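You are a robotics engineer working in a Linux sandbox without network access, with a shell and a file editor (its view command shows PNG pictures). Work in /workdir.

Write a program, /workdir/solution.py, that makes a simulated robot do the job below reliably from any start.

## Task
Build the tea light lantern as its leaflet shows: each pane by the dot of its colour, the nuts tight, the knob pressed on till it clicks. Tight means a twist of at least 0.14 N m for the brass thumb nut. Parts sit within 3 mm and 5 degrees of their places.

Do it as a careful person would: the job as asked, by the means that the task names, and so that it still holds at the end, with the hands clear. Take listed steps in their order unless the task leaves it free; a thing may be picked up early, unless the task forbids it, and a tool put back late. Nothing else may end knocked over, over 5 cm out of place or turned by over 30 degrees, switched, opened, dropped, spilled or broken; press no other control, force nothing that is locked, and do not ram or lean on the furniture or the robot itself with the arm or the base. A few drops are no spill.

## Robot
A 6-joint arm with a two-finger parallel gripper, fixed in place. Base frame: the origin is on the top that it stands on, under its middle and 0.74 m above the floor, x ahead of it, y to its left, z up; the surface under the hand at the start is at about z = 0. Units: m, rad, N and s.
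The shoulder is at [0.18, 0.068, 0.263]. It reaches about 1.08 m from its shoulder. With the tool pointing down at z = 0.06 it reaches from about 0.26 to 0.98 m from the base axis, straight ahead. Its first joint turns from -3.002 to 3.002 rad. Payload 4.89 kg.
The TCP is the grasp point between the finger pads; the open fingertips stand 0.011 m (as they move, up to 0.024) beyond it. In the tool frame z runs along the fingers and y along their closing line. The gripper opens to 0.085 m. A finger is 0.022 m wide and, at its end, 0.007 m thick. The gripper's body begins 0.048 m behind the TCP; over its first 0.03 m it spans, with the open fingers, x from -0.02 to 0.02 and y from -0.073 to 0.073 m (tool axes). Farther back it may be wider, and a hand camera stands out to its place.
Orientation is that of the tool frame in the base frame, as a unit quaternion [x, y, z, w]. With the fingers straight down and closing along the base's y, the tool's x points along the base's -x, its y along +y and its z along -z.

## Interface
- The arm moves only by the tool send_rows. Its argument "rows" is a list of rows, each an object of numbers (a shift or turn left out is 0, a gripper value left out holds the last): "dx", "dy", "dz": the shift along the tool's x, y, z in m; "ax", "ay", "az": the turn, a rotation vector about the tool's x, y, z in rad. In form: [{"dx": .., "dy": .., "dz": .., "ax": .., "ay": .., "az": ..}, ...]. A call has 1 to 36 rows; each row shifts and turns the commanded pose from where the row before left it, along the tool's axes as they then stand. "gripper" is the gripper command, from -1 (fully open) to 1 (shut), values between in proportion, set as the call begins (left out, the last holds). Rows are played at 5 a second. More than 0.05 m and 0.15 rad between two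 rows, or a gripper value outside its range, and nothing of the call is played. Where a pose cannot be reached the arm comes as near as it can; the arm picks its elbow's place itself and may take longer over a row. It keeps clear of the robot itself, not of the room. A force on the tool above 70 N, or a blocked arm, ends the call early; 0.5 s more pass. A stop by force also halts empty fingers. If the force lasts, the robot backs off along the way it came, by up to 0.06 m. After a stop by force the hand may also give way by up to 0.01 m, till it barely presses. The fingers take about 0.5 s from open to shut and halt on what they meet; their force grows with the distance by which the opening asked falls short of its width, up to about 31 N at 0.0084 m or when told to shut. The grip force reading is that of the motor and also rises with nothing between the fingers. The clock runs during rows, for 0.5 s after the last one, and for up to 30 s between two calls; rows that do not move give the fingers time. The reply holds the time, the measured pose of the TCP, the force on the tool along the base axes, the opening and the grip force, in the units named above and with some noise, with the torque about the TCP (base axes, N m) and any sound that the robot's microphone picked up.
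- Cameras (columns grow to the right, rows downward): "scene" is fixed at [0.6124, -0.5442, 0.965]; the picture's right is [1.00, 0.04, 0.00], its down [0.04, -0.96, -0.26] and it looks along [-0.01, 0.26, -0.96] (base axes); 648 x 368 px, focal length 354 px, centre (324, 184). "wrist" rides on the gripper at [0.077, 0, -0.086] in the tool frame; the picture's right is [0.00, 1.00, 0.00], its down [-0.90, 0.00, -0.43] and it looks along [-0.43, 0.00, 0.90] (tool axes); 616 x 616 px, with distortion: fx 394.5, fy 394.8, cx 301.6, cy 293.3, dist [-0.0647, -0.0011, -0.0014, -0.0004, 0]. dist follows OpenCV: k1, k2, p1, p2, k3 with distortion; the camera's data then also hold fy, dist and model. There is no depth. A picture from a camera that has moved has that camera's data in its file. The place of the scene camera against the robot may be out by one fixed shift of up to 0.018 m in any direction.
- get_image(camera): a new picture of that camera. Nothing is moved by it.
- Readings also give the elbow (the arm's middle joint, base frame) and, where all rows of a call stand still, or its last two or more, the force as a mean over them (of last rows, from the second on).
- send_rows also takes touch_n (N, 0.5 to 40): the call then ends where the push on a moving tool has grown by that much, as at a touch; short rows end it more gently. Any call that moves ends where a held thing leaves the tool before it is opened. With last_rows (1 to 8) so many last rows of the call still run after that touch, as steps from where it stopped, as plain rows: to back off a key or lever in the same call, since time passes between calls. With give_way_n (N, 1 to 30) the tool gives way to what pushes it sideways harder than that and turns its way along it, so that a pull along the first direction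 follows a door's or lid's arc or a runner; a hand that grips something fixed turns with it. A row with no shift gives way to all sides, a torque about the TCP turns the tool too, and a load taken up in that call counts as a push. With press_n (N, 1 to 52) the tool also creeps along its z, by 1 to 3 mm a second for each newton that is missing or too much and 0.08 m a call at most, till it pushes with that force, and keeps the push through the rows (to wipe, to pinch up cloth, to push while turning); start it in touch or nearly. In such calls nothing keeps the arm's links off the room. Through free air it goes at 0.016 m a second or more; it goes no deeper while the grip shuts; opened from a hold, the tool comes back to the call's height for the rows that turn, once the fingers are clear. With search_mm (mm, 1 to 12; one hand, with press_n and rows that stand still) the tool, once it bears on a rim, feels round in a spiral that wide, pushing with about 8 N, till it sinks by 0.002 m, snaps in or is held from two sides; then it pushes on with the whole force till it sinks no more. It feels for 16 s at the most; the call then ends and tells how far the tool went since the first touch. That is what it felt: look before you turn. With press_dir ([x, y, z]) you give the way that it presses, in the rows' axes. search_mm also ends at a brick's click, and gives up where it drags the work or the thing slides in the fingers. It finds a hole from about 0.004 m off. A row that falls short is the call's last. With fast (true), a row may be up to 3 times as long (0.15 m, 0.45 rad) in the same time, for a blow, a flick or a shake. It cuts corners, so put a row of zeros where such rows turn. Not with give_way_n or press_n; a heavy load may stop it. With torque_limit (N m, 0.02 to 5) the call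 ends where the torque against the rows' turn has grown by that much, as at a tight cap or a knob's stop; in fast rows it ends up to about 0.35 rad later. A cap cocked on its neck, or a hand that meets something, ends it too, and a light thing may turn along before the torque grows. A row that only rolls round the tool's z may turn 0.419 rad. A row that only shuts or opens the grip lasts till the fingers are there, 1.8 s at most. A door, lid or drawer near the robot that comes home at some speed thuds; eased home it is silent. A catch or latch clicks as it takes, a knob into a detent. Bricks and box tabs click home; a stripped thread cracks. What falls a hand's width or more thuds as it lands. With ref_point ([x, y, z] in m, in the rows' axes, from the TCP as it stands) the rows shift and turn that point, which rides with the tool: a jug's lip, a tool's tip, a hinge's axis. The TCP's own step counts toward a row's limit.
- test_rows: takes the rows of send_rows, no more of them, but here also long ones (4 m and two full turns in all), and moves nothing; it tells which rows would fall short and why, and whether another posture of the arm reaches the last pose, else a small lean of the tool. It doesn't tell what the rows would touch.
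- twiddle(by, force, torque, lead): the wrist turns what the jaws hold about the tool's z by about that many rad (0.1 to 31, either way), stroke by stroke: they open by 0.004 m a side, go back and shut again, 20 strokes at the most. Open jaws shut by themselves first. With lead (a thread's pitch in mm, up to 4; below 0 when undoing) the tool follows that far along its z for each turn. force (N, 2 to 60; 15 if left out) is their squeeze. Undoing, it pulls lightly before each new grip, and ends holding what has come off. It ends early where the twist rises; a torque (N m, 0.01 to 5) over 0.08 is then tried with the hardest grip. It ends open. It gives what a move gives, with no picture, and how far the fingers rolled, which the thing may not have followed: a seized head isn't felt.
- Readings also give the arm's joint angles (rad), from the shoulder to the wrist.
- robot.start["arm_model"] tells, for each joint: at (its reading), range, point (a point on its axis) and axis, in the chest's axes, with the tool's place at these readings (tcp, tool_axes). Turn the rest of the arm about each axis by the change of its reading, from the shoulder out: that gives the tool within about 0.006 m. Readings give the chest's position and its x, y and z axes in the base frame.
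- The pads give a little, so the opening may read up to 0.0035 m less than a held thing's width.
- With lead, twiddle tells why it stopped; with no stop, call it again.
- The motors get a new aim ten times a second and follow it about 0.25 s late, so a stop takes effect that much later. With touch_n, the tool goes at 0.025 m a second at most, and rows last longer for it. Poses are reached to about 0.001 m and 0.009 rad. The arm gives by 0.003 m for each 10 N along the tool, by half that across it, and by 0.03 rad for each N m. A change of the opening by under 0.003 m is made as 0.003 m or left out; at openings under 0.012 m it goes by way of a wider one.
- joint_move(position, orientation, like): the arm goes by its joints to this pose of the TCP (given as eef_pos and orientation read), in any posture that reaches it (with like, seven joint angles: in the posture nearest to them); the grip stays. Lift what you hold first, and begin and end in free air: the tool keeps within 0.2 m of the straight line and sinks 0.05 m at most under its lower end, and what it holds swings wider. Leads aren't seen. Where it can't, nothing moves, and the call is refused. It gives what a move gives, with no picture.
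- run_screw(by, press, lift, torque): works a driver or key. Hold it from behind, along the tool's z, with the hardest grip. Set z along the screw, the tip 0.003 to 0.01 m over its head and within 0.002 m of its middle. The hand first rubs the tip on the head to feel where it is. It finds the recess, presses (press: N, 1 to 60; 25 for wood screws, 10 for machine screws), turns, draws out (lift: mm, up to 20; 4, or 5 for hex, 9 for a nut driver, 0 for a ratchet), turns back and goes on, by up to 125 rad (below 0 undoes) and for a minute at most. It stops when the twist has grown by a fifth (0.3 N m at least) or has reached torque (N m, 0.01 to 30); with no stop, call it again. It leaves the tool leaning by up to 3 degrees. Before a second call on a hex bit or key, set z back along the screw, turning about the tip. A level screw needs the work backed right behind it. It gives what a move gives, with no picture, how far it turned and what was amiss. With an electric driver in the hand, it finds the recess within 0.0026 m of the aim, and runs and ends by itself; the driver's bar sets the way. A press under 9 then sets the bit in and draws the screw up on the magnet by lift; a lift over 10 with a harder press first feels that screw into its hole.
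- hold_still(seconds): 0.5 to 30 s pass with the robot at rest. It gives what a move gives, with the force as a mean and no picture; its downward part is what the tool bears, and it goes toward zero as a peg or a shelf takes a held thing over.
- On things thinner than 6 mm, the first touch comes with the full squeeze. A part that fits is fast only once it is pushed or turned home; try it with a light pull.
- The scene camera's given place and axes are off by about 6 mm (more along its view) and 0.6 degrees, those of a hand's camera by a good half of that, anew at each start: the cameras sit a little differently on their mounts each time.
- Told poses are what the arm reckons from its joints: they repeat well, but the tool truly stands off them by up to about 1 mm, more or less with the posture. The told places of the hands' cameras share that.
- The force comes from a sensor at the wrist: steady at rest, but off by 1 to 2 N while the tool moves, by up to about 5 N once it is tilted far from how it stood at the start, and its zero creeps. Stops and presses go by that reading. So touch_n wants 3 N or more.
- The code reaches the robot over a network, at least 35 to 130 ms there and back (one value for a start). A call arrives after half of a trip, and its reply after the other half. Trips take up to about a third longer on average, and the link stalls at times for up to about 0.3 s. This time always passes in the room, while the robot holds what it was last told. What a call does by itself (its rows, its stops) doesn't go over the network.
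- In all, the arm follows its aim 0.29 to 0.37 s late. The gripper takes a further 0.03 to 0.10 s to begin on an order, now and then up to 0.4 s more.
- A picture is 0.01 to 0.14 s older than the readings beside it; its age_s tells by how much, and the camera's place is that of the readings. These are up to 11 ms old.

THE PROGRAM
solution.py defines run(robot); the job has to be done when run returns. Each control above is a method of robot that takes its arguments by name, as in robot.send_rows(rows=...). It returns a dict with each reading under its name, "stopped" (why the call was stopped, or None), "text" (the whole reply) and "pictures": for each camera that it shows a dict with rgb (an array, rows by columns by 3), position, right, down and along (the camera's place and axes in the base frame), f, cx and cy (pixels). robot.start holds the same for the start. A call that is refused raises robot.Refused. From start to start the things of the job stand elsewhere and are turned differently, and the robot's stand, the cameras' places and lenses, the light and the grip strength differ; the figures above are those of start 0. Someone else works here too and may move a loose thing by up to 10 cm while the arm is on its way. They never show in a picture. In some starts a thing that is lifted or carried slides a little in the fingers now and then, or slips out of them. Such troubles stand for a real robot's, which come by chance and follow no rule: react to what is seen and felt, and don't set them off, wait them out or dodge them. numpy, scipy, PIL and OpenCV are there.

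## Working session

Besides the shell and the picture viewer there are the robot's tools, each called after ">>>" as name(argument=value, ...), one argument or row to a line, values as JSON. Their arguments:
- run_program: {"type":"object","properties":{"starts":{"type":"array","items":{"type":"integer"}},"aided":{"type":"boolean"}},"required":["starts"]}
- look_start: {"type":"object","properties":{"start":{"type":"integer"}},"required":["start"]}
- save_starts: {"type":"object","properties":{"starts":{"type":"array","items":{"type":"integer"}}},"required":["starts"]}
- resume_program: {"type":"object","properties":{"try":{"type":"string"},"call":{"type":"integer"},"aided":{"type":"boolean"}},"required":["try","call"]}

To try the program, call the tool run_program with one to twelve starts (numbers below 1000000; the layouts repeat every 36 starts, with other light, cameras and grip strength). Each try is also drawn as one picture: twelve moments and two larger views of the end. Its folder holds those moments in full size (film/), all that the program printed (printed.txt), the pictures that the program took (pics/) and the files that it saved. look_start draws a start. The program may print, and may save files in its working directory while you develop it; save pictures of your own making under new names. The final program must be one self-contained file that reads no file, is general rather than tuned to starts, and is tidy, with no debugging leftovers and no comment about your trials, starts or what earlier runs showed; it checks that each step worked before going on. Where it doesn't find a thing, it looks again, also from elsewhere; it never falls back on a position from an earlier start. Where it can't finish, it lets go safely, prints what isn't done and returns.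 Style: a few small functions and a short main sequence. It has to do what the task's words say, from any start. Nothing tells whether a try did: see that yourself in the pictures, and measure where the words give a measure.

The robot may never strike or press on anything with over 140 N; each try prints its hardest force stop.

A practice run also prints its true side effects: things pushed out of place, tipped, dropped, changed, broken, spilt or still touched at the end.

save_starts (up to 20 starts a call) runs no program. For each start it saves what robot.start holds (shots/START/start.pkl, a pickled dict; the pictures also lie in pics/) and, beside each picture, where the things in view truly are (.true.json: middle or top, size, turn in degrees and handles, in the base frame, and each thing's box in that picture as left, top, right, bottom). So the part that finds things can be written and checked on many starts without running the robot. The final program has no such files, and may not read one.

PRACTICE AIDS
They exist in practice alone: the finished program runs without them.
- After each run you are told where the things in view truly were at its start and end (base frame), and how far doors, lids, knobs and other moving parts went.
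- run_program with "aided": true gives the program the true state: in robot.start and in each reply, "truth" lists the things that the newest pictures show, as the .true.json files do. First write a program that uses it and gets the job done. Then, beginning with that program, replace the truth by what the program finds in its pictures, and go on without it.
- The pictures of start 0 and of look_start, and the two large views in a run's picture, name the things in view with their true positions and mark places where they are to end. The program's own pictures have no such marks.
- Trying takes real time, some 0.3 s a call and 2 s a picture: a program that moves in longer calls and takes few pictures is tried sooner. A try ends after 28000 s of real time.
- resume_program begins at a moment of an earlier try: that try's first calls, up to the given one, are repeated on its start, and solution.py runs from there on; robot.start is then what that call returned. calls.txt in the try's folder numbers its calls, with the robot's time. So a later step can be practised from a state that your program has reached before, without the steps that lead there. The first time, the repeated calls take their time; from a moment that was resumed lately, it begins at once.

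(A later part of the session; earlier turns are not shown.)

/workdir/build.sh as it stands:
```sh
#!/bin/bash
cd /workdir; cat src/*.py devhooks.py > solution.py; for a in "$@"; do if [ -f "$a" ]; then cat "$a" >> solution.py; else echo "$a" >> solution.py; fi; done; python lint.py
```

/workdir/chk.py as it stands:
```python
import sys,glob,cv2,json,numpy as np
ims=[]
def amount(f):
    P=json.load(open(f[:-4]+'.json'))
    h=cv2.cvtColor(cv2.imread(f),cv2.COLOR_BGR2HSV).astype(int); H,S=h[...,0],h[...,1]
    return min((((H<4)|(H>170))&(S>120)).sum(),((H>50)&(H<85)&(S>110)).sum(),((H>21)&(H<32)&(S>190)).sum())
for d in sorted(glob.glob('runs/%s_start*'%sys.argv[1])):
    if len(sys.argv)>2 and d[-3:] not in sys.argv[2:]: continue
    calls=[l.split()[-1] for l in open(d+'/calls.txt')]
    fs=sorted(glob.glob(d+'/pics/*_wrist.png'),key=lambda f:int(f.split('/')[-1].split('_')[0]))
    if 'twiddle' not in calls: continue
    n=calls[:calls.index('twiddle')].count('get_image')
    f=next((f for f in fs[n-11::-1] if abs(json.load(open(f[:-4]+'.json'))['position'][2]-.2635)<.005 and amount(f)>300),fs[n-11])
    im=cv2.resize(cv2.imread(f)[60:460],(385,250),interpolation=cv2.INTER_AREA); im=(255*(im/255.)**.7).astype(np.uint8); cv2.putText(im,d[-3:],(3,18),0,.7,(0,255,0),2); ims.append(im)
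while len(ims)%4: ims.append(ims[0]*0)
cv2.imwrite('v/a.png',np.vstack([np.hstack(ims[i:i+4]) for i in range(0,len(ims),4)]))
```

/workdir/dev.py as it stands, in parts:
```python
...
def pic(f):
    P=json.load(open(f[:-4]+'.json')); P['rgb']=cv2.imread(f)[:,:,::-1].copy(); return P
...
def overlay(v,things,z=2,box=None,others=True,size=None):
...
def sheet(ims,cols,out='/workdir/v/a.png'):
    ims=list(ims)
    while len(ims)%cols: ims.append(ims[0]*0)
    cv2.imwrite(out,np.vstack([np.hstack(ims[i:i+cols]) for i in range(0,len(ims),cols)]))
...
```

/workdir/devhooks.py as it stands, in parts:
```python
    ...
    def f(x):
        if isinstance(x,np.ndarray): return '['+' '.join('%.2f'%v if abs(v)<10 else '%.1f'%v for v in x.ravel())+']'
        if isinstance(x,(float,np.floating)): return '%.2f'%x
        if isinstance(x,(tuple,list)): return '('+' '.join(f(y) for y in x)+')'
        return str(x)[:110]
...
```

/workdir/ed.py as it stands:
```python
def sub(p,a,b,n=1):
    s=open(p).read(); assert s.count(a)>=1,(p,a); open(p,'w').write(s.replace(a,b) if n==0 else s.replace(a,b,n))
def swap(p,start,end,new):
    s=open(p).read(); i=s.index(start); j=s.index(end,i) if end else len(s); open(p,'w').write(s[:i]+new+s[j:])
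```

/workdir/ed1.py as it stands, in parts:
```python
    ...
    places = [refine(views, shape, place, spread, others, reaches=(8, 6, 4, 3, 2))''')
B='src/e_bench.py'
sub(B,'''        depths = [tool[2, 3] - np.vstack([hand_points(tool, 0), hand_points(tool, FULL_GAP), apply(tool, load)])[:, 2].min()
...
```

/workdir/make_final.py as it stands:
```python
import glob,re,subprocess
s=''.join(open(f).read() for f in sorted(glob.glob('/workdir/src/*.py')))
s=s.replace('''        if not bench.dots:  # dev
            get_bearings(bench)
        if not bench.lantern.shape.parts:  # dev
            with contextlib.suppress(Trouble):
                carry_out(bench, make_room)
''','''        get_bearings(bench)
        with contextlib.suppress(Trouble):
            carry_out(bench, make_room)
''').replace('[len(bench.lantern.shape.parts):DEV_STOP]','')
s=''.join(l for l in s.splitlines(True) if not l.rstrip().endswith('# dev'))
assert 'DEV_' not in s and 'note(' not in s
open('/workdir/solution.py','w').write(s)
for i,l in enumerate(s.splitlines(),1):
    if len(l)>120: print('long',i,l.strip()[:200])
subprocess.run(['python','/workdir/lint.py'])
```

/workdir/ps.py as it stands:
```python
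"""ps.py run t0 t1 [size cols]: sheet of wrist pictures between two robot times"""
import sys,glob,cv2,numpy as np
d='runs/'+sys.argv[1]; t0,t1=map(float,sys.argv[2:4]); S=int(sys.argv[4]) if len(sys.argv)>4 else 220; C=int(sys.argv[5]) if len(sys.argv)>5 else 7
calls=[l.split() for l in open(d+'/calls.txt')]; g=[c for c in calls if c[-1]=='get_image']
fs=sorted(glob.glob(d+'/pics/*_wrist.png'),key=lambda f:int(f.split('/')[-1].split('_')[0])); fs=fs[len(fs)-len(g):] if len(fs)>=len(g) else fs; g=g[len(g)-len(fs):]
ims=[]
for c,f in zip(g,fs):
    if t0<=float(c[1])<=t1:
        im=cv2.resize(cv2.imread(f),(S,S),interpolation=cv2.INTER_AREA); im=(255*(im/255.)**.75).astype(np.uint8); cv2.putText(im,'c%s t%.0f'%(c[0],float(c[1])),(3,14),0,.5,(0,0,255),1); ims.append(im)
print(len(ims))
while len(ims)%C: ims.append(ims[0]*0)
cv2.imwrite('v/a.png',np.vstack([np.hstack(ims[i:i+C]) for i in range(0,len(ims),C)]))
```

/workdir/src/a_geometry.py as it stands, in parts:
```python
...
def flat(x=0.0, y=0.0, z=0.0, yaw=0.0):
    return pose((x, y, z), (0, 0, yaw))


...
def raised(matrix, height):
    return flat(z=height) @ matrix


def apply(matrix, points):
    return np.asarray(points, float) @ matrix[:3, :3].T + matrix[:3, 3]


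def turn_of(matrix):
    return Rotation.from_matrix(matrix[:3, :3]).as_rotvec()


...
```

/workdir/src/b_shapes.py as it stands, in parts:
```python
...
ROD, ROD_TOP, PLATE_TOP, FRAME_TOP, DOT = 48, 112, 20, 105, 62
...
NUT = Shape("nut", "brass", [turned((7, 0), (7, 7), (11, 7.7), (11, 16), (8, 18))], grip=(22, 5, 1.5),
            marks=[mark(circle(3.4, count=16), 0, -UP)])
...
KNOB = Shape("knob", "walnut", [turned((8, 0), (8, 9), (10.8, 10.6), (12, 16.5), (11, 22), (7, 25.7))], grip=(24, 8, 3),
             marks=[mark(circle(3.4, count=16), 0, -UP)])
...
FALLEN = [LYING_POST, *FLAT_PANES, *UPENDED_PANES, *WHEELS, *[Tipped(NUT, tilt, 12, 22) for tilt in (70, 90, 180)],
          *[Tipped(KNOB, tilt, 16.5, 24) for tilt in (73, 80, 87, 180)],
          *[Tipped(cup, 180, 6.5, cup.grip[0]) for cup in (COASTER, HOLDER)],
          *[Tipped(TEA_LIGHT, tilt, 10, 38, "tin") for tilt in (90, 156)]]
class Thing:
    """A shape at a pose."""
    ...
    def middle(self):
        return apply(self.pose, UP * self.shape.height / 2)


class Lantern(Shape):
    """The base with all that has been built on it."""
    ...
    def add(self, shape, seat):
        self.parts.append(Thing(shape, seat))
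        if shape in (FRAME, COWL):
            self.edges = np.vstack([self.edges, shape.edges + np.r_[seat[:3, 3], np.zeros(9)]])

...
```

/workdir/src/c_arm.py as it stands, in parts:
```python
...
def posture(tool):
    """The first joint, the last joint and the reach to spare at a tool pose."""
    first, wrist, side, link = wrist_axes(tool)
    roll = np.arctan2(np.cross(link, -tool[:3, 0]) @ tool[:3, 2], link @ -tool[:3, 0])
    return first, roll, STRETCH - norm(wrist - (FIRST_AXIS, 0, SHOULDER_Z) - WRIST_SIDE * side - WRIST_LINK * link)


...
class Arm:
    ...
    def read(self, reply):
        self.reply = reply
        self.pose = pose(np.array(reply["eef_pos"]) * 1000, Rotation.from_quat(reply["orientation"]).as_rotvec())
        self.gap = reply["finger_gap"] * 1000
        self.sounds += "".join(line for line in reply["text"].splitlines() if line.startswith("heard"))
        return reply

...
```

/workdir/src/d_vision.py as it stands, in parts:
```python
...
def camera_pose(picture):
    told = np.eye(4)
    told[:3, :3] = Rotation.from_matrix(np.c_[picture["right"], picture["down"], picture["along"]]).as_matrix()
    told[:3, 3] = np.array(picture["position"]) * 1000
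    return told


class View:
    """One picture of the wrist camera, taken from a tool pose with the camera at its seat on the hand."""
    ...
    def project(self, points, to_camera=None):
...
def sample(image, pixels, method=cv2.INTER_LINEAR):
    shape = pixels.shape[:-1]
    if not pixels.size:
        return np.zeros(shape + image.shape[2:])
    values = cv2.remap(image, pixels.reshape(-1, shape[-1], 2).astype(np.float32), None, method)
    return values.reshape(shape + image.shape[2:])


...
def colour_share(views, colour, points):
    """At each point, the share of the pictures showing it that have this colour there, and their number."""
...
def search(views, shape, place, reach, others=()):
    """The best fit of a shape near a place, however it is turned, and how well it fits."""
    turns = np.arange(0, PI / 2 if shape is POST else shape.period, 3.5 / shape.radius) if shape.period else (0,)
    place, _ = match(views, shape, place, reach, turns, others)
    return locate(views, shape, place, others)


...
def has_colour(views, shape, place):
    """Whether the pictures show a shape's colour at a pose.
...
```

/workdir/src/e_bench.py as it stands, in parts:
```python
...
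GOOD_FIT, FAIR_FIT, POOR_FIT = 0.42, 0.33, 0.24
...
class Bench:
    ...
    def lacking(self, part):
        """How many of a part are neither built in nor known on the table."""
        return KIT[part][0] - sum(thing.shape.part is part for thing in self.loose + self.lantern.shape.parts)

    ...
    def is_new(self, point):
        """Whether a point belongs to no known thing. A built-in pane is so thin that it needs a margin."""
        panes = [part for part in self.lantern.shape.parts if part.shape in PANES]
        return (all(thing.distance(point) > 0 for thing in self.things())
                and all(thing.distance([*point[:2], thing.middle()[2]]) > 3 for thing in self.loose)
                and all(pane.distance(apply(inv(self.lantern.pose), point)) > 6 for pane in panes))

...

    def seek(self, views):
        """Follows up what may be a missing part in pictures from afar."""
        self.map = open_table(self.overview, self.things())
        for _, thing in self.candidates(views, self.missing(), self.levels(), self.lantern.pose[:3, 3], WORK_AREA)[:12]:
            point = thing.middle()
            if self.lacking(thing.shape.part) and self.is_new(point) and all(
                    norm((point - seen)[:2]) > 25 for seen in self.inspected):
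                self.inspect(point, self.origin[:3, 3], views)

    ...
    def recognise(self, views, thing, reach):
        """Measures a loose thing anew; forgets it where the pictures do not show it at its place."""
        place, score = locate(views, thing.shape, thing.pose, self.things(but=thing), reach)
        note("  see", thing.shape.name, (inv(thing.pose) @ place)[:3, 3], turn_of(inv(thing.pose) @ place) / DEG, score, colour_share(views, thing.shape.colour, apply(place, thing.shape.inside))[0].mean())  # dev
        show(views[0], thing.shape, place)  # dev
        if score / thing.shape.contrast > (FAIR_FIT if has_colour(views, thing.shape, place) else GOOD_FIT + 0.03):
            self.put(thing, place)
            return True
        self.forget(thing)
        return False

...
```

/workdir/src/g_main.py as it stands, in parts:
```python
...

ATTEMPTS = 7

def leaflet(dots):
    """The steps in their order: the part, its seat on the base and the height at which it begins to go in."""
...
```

```bash
cd /workdir && python make_final.py; cat > e44.py <<'E'
exec(open('dev.py').read())
d=pickle.load(open('runs/063_start159/cp_00.pkl','rb'))
print([(n,p[:3,3]) for n,p in d['loose'] if 'knob' in str(n)], d['wood'])
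R='runs/062_start159'
calls=[l.split() for l in open(R+'/calls.txt')]; g=[c for c in calls if c[-1]=='get_image']
fs=sorted(glob.glob(R+'/pics/*_wrist.png'),key=lambda f:int(f.split('/')[-1].split('_')[0])); fs=fs[len(fs)-len(g):]
F={int(c[0]):f for c,f in zip(g,fs)}
def V(c,gap=85):
    P=pic(F[c]); return View(P,camera_pose(P)@inv(d['told_seat']),d['seat'],gap,d['wood'])
L=Thing(Lantern(),d['base'])
for s,seat,_ in leaflet(d['dots'])[:17]: L.shape.add(s,seat)
if __name__=='__main__' and len(sys.argv)==1:
  ims=[]
  for c in (1208,1211,1215,1266):
    v=V(c)
    for sh in [KNOB]+[s for s in FALLEN if s.part is KNOB]:
        p,s=search([v],sh,flat(913,-296),10,[L])
        print(c,sh.tilt,p[:3,3],round(s,3),colour_share([v],'walnut',apply(p,sh.inside))[0].mean(),np.median(sample(v.tones,v.project(apply(p,sh.inside))),0))
        if sh is KNOB: t=Thing(sh,p); ims+= [overlay(v,[t],box=t,size=300),overlay(v,[],box=t,size=300)]
  sheet(ims,4)
E
python e44.py; grep -i "knob\|hemmed" runs/063_start159/log.txt | cut -c1-200
```

```text
unused []
[('knob', array([ 912.19, -296.44,    0.  ]))] [4.77 0.14 0.26]
1208 0 [ 912.54 -296.15    0.  ] 0.482 1.0 [-0.77  0.21  0.03]
1208 73 [ 915.29 -297.06    0.  ] 0.351 1.0 [-0.76  0.2   0.03]
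1208 80 [ 910.64 -295.41    0.  ] 0.335 0.92156863 [-0.8   0.2   0.03]
1208 87 [ 915.67 -297.08    0.  ] 0.268 0.98039216 [-0.72  0.2   0.02]
1208 180 [ 913.64 -295.68    0.  ] 0.372 0.9607843 [-0.78  0.21  0.02]
1211 0 [ 912.34 -296.3     0.  ] 0.368 1.0 [-0.91  0.19  0.02]
1211 73 [ 915.67 -292.48    0.  ] 0.241 1.0 [-0.88  0.19  0.01]
1211 80 [ 914.12 -293.17    0.  ] 0.291 1.0 [-0.89  0.19  0.02]
1211 87 [ 913.84 -293.75    0.  ] 0.285 1.0 [-0.9   0.19  0.01]
1211 180 [ 913.95 -294.73    0.  ] 0.279 1.0 [-0.89  0.19  0.02]
1215 0 [ 912.55 -295.96    0.  ] 0.292 1.0 [-0.96  0.18  0.02]
1215 73 [ 913.38 -294.38    0.  ] 0.27 1.0 [-0.95  0.18  0.  ]
1215 80 [ 913.01 -293.91    0.  ] 0.236 1.0 [-0.95  0.18  0.  ]
1215 87 [ 914.55 -291.57    0.  ] 0.233 1.0 [-0.94  0.18  0.01]
1215 180 [ 912.77 -300.86    0.  ] 0.226 0.7647059 [-0.94  0.17  0.01]
1266 0 [ 912.63 -295.87    0.  ] 0.309 1.0 [-0.93  0.19  0.01]
1266 73 [ 913.21 -295.64    0.  ] 0.263 1.0 [-0.92  0.18  0.01]
1266 80 [ 913.24 -294.75    0.  ] 0.222 1.0 [-0.91  0.18  0.  ]
1266 87 [ 913.74 -292.57    0.  ] 0.215 1.0 [-0.92  0.19  0.02]
1266 180 [ 912.16 -301.02    0.  ] 0.237 0.7254902 [-0.92  0.17  0.01]
  43 candidates knob t0 [ 912. -296.    0.] 0.53; knob t0 [ 955. -228.    0.] 0.29;
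  43 accept knob 0 [912.2 -296.4 0.00] 0.00 0.53
  43 hemmed in nut [863.4 -394.5]
```

View /workdir/v/a.png

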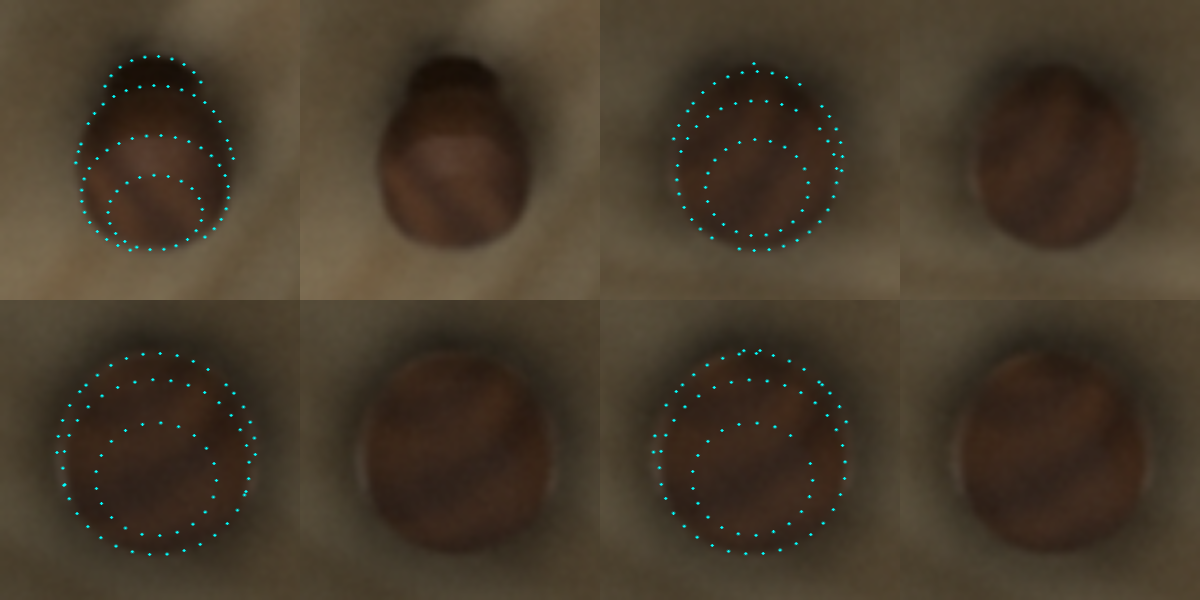

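```bash
cd /workdir && python chk.py 062
```

```text
(no output)
```

View /workdir/v/a.png

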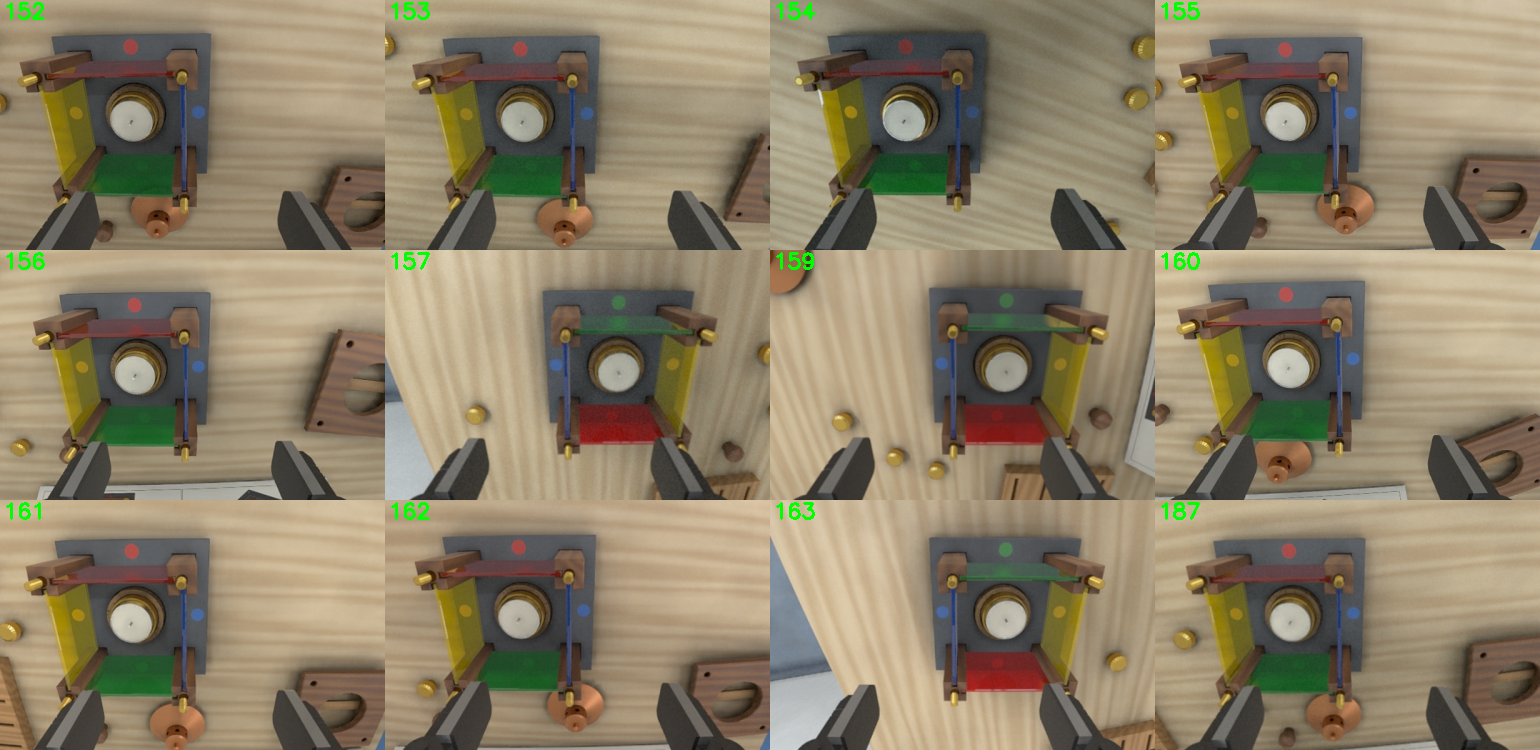

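```bash
cd /workdir && python ps.py 062_start159 200 620 160 10
```

```text
46
```

View /workdir/v/a.png

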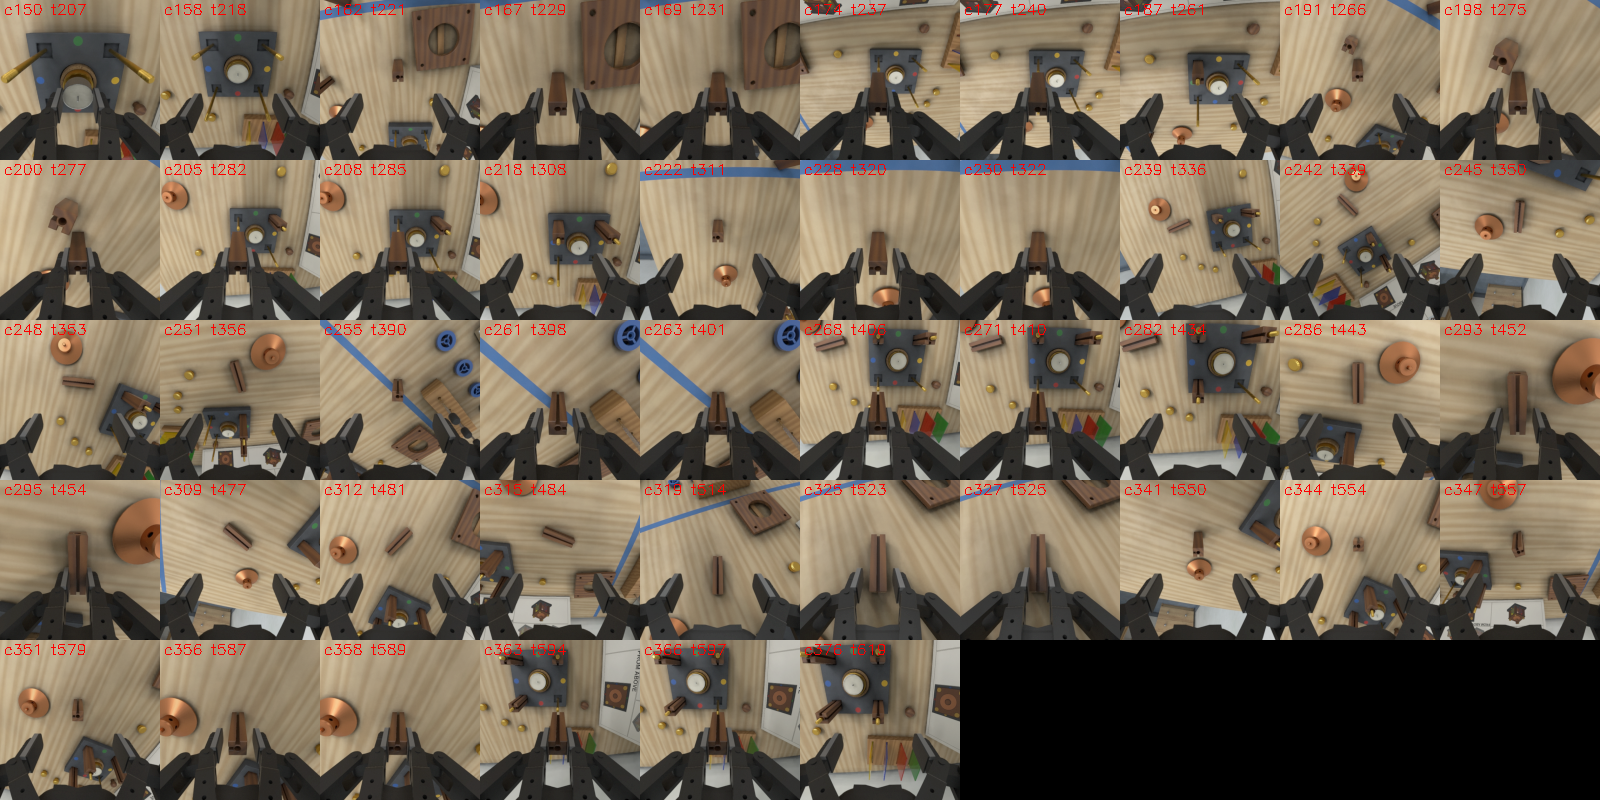

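```bash
cd /workdir && cat > ed2.py <<'E'
from ed import *
p='src/e_bench.py'
sub(p,'''            if self.lacking(thing.shape.part) and self.is_new(point) and all(
                    norm((point - seen)[:2]) > 25 for seen in self.inspected):
''','''            if self.lacking(thing.shape.part) and self.is_new(point) and not self.was_inspected(point):
''')
sub(p,'''    def seek(self, views):
''','''    def was_inspected(self, point):
        return any(norm((point - seen)[:2]) < 25 for seen in self.inspected)

    def seek(self, views):
''')
sub(p,'''        """Measures a loose thing anew; forgets it where the pictures do not show it at its place."""
''','''        """Measures a loose thing anew; forgets it where the pictures do not show it at its place.

        Shade can make its edges faint; they will do where it has been seen from several sides.
        """
''')
sub(p,'''        if score / thing.shape.contrast > (FAIR_FIT if has_colour(views, thing.shape, place) else GOOD_FIT + 0.03):
''','''        enough = POOR_FIT if self.was_inspected(thing.middle()) else FAIR_FIT
        if score / thing.shape.contrast > (enough if has_colour(views, thing.shape, place) else GOOD_FIT + 0.03):
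''')
sub('src/g_main.py','ATTEMPTS = 7','ATTEMPTS = 10')
E
python ed2.py; python ps.py 062_start159 1800 2200 130 12; grep -n twiddle runs/062_start159/calls.txt | tail -1
```

```text
31
884:884 1948.9 s twiddle
```

View /workdir/v/a.png

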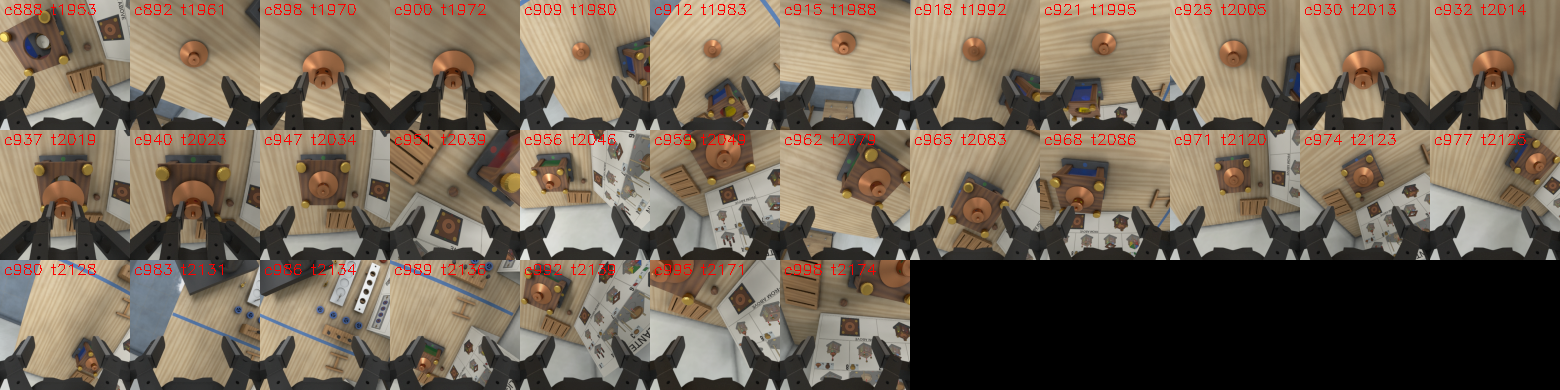

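```bash
cd /workdir && cat > x159.py <<'E'
DEV_RESUME='/workdir/runs/063_start159/cp_00.pkl'
_db=dev_begin
def dev_begin(b):
    _db(b)
    for s,seat,_ in leaflet(b.dots)[:17]: b.lantern.shape.add(s,raised(seat,FRAME_TOP-seat[2,3]) if s is NUT else seat)
    b.loose=[t for t in b.loose if t.shape is KNOB]
E
./build.sh x159.py
```

```text
unused []
```

>>> resume_program(
  try="062_start159",
  call=947,
)

```text
start 159: the program ran to its end; ended at 2086 s after 40 calls; force stops 0; side effects: none; picture: runs/064_start159/film.png
truly, at the start (base frame, m): slate lantern base middle [0.771, -0.32, 0.056], turned 39.0 degrees; cork coaster middle [0.596, -0.46, 0.007], turned -16.0 degrees; tea light holder middle [0.602, -0.273, 0.007], turned -83.0 degrees; white tea light middle [0.637, -0.176, 0.014], turned 35.0 degrees; grooved post middle [0.398, -0.276, 0.039], turned 44.0 degrees; grooved post middle [0.397, -0.095, 0.039], turned -91.0 degrees; grooved post middle [0.564, -0.131, 0.039], turned 130.0 degrees; grooved post middle [0.45, -0.284, 0.039], turned 157.0 degrees; red pane middle [0.987, -0.41, 0.042], turned -54.0 degrees; yellow pane middle [0.919, -0.459, 0.042], turned -54.0 degrees; green pane middle [1.019, -0.387, 0.042], turned -54.0 degrees; blue pane middle [0.951, -0.436, 0.042], turned -54.0 degrees; top frame middle [0.602, -0.026, 0.017], turned -42.0 degrees; copper vent cowl middle [0.528, -0.378, 0.025], turned -156.0 degrees; brass thumb nut middle [0.674, -0.496, 0.009], turned -143.0 degrees; brass thumb nut middle [0.754, -0.501, 0.009], turned 103.0 degrees
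truly, at the end (base frame, m): slate lantern base middle [0.769, -0.317, 0.056], turned 40.0 degrees; grooved post middle [0.763, -0.385, 0.056], turned -140.0 degrees; grooved post middle [0.775, -0.249, 0.056], turned 41.0 degrees; grooved post middle [0.701, -0.31, 0.056], turned 129.0 degrees; green pane middle [0.739, -0.279, 0.057], turned 39.0 degrees; blue pane middle [0.732, -0.347, 0.057], turned 130.0 degrees; top frame middle [0.769, -0.317, 0.1], turned -51.0 degrees; copper vent cowl middle [0.769, -0.317, 0.123], turned -156.0 degrees; brass thumb nut middle [0.702, -0.311, 0.114], turned -163.0 degrees; brass thumb nut middle [0.837, -0.323, 0.114], turned -117.0 degrees; brass thumb nut middle [0.763, -0.385, 0.114], turned 179.0 degrees; brass thumb nut middle [0.776, -0.249, 0.114], turned -55.0 degrees; wooden knob middle [0.769, -0.317, 0.153], turned 114.0 degrees; lantern leaflet middle [0.925, -0.1, 0.133], turned -45.0 degrees; pane rack middle [0.97, -0.423, 0.01], turned -54.0 degrees; frame rest middle [0.602, -0.026, 0.006], turned -42.0 degrees
The lantern is built.
```

```bash
cd /workdir && cut -c1-170 runs/064_start159/log.txt; grep -h "see knob" runs/*/log.txt | awk '{print $(NF-1)}' | sort -n | head -40 | tr '\n' ' '; echo; for n in nut post coaster holder "tea light" frame cowl pane; do echo -n "$n: "; grep -h "see .*$n" runs/*/log.txt | awk '$NF>0.4{print $(NF-1)}' | sort -n | head -14 | tr '\n' ' '; echo; done
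```

```text
2034 RESUME /workdir/runs/063_start159/cp_00.pkl 2154.96
2034 CHECKPOINT 17 real 2113.89 cpu 2.20 MB 182
2034 grasp knob 0 [912.8 -294.0 31.9] posture [-0.45 1.38 21.3] lean 6.00 way 3 opening 42 hold x 0.84
2039   see knob [0.53 0.06 0.00] [0.00 0.00 0.00] 0.42 1.00
2048   see knob [0.03 -0.12 0.00] [0.00 0.00 0.00] 0.51 0.92
2050   closed 24 19.00 23.00 16.00
2050   hold moved [0.08 -0.08 -0.01] [0.03 0.11 -0.00] 0.38
2052   seat [0.00 0.00 141.5] 14.85
2055   hold [0.02 0.03 -0.06] [-0.05 0.08 0.01] 0.70 gap 23.00
2055   lantern [1.15 3.71 0.00] 0.81 0.52
2058   hold [-0.01 0.02 -0.09] [-0.04 -0.00 0.01] 0.67 gap 23.00
2058   lantern [0.05 0.01 0.00] 0.03 0.49
2061   miss [0.45 -0.48 0.76] 1
2063   lower 144 True foot [-0.18 0.64 143.9] [-0.70 0.40 0.90]
2063   lower 147.50 True foot [-0.18 0.64 143.9] [-0.70 0.40 0.90]
2066     stop [767.7 -315.3 173.0] gap 23.00 stopped in row 9: the force on the tool changed by as much as was asked; the commanded pose now lies on the ro 
2066   lower 135.50 False foot [0.07 0.31 140.9] [-0.10 0.30 1.20]
2079     stop [768.4 -316.9 190.5] gap 0.00 stopped in row 12: the force on the tool changed by as much as was asked; the commanded pose now lies on the r 
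2082   press 12 -2.04 (-2.70 2.20 10.70) heard: snap
2084   left [-0.94 -0.09 0.00] 0.33 True
2084 CHECKPOINT 18 real 2163.74 cpu 3.60 MB 182
0.03 0.04 0.25 0.32 0.34 0.34 0.34 0.34 0.35 0.35 0.36 0.36 0.37 0.37 0.37 0.38 0.38 0.38 0.39 0.39 0.39 0.39 0.40 0.40 0.40 0.40 0.40 0.40 0.40 0.40 0.40 0.40 0.40 0.40 0.40 0.41 0.41 0.41 0.41 0.41 
nut: 0.24 0.28 0.31 0.31 0.33 0.33 0.33 0.33 0.34 0.35 0.35 0.35 0.36 0.36 
post: 0.15 0.23 0.30 0.31 0.31 0.32 0.33 0.33 0.40 0.41 0.42 0.45 0.46 0.46 
coaster: 0.29 0.32 0.33 0.34 0.35 0.35 0.36 0.36 0.37 0.37 0.38 0.38 0.38 0.39 
holder: 0.18 0.34 0.35 0.37 0.42 0.42 0.42 0.43 0.43 0.43 0.43 0.44 0.44 0.44 
tea light: 0.21 0.31 0.32 0.37 0.39 0.39 0.39 0.40 0.41 0.41 0.41 0.41 0.42 0.42 
frame: 0.35 0.37 0.39 0.40 0.42 0.42 0.42 0.42 0.42 0.42 0.42 0.42 0.42 0.42 
cowl: 0.38 0.47 0.47 0.48 0.49 0.49 0.49 0.50 0.50 0.51 0.51 0.51 0.51 0.51 
pane: 0.14 0.16 0.19 0.20 0.20 0.21 0.22 0.24 0.26 0.27 0.27 0.28 0.30 0.31 
```

```bash
cd /workdir && cat > e45.py <<'E'
import sys; sys.argv.append('x')
exec(open('e44.py').read())
v=V(951); pickle.dump(raised(v.tool,-80),open('tool159.pkl','wb')); print(v.tool, posture(v.tool))
E
python e45.py; cat >> x159.py <<'E'
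_g=grasps; _T=_pk.load(open('/workdir/tool159.pkl','rb'))
def grasps(thing):
    return [(c,(t,o)) for c,(t,o) in _g(thing) if norm(turn_of(inv(t)@_T))<0.09]
E
./build.sh x159.py
```

```text
[('knob', array([ 912.19, -296.44,    0.  ]))] [4.77 0.14 0.26]
[[  -0.26   -0.96   -0.03  913.38]
 [  -0.96    0.27   -0.1  -295.01]
 [   0.1     0.     -0.99  111.13]
 [   0.      0.      0.      1.  ]] (np.float64(-0.4541563050663957), np.float64(-1.7563971389512378), np.float64(14.770425046031733))
unused []
```

>>> resume_program(
  try="062_start159",
  call=947,
)

```text
start 159: the program ran to its end; ended at 2299 s after 100 calls; force stops 0; side effects: none; picture: runs/065_start159/film.png
truly, at the start (base frame, m): slate lantern base middle [0.771, -0.32, 0.056], turned 39.0 degrees; cork coaster middle [0.596, -0.46, 0.007], turned -16.0 degrees; tea light holder middle [0.602, -0.273, 0.007], turned -83.0 degrees; white tea light middle [0.637, -0.176, 0.014], turned 35.0 degrees; grooved post middle [0.398, -0.276, 0.039], turned 44.0 degrees; grooved post middle [0.397, -0.095, 0.039], turned -91.0 degrees; grooved post middle [0.564, -0.131, 0.039], turned 130.0 degrees; grooved post middle [0.45, -0.284, 0.039], turned 157.0 degrees; red pane middle [0.987, -0.41, 0.042], turned -54.0 degrees; yellow pane middle [0.919, -0.459, 0.042], turned -54.0 degrees; green pane middle [1.019, -0.387, 0.042], turned -54.0 degrees; blue pane middle [0.951, -0.436, 0.042], turned -54.0 degrees; top frame middle [0.602, -0.026, 0.017], turned -42.0 degrees; copper vent cowl middle [0.528, -0.378, 0.025], turned -156.0 degrees; brass thumb nut middle [0.674, -0.496, 0.009], turned -143.0 degrees; brass thumb nut middle [0.754, -0.501, 0.009], turned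 103.0 degrees
truly, at the end (base frame, m): slate lantern base middle [0.769, -0.317, 0.056], turned 40.0 degrees; grooved post middle [0.763, -0.385, 0.056], turned -140.0 degrees; grooved post middle [0.775, -0.249, 0.056], turned 41.0 degrees; grooved post middle [0.701, -0.31, 0.056], turned 129.0 degrees; green pane middle [0.739, -0.279, 0.057], turned 39.0 degrees; blue pane middle [0.732, -0.347, 0.057], turned 130.0 degrees; top frame middle [0.769, -0.317, 0.1], turned -51.0 degrees; copper vent cowl middle [0.769, -0.317, 0.123], turned -156.0 degrees; brass thumb nut middle [0.702, -0.311, 0.114], turned -163.0 degrees; brass thumb nut middle [0.837, -0.323, 0.114], turned -117.0 degrees; brass thumb nut middle [0.763, -0.385, 0.114], turned 179.0 degrees; brass thumb nut middle [0.776, -0.249, 0.114], turned -55.0 degrees; wooden knob middle [0.769, -0.317, 0.153], turned -65.0 degrees; lantern leaflet middle [0.925, -0.1, 0.133], turned -45.0 degrees; pane rack middle [0.97, -0.423, 0.01], turned -54.0 degrees; frame rest middle [0.602, -0.026, 0.006], turned -42.0 degrees
Trying again: the knob has gone from its place.
The lantern is built.
```

```bash
cd /workdir && cut -c1-170 runs/065_start159/log.txt | grep -v "no view"
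```

```text
2034 RESUME /workdir/runs/063_start159/cp_00.pkl 2154.74
2034 CHECKPOINT 17 real 1.59 cpu 1.21 MB 184
2034 grasp knob 0 [912.8 -294.0 31.9] posture [-0.45 -1.76 21.3] lean 6.00 way 3 opening 42 hold x -0.84
2040   see knob [0.13 0.56 0.00] [0.00 0.00 0.00] 0.29 1.00
2040 TROUBLE the knob has gone from its place
2051 candidates knob t80 [ 698. -296.   38.] 0.32; knob t73 [ 701. -294.   38.] 0.30; knob t87 [ 696. -307.   38.] 0.28; knob t180 [ 769. -234.   38.] 0.25; knob t180 [ 7
2091 candidates knob t73 [ 726. -360.   12.] 0.29; knob t180 [ 720. -302.   38.] 0.26;
2134 candidates knob t87 [ 771. -248.   38.] 0.36; knob t180 [ 774. -246.   30.] 0.32; knob t80 [ 772. -244.   38.] 0.28; knob t73 [ 772. -245.   38.] 0.28;
2170   see knob [-0.73 6.55 0.00] [0.00 0.00 -0.00] 0.19 0.56
2186 candidates knob t73 [ 911. -295.    0.] 0.51; knob t0 [ 912. -297.    0.] 0.51; knob t80 [ 912. -296.    0.] 0.48; knob t180 [ 913. -297.    0.] 0.46; knob t87 [ 915
2221 candidates knob t0 [ 913. -296.    0.] 0.51; knob t0 [ 908. -295.    6.] 0.40; knob t180 [ 913. -297.    0.] 0.37; knob t80 [ 848. -300.   28.] 0.37; knob t80 [ 849.
2221 accept knob 0 [912.5 -296.1 0.00] 0.00 0.51
2221 grasp knob 0 [913.2 -293.7 31.9] posture [-0.45 -1.76 21.1] lean 6.00 way 3 opening 42 hold x -0.84
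2249   see knob [0.26 0.33 0.00] [0.00 0.00 0.00] 0.30 1.00
2259   see knob [-0.16 -0.03 0.00] [0.00 0.00 0.00] 0.46 1.00
2261   closed 24 19.00 23.00 15.90
2261   hold moved [0.03 -0.03 0.00] [0.07 0.25 -0.00] 0.41
2263   seat [0.00 0.00 141.5] -165.13
2268   hold [-0.02 -0.03 0.01] [0.01 -0.03 0.00] 0.65 gap 23.00
2268   lantern [0.95 3.84 0.00] 0.96 0.51
2271   hold [-0.19 -0.00 -0.11] [-0.00 -0.65 0.01] 0.61 gap 23.00
2271   lantern [0.21 0.05 0.00] 0.05 0.47
2273   miss [0.33 -0.33 -1.25] 1
2276   lower 144 True foot [-0.19 0.45 144.3] [-0.20 -0.20 0.90]
2276   lower 147.50 True foot [-0.19 0.45 144.3] [-0.20 -0.20 0.90]
2278     stop [770.8 -318.7 173.5] gap 23.00 stopped in row 8: the force on the tool changed by as much as was asked; the commanded pose now lies on the ro 
2278   lower 135.50 False foot [0.15 -0.09 140.8] [0.50 -0.10 2.10]
2292     stop [768.3 -316.6 190.4] gap 0.00 stopped in row 12: the force on the tool changed by as much as was asked; the commanded pose now lies on the r 
2294   press 12 -2.34 (-3.10 2.30 10.60) heard: snap
2297   left [-0.94 -0.09 0.00] 0.33 True
2297 CHECKPOINT 18 real 345.05 cpu 197.37 MB 312
```

```bash
cd /workdir && python make_final.py && mkdir -p old/v66 && cp src/*.py old/v66/ && cp solution.py old/solution_v66.py && wc -l solution.py && grep -n "dev\b\|DEV_\|note(\|open(" solution.py
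```

```text
unused []
1779 solution.py
```

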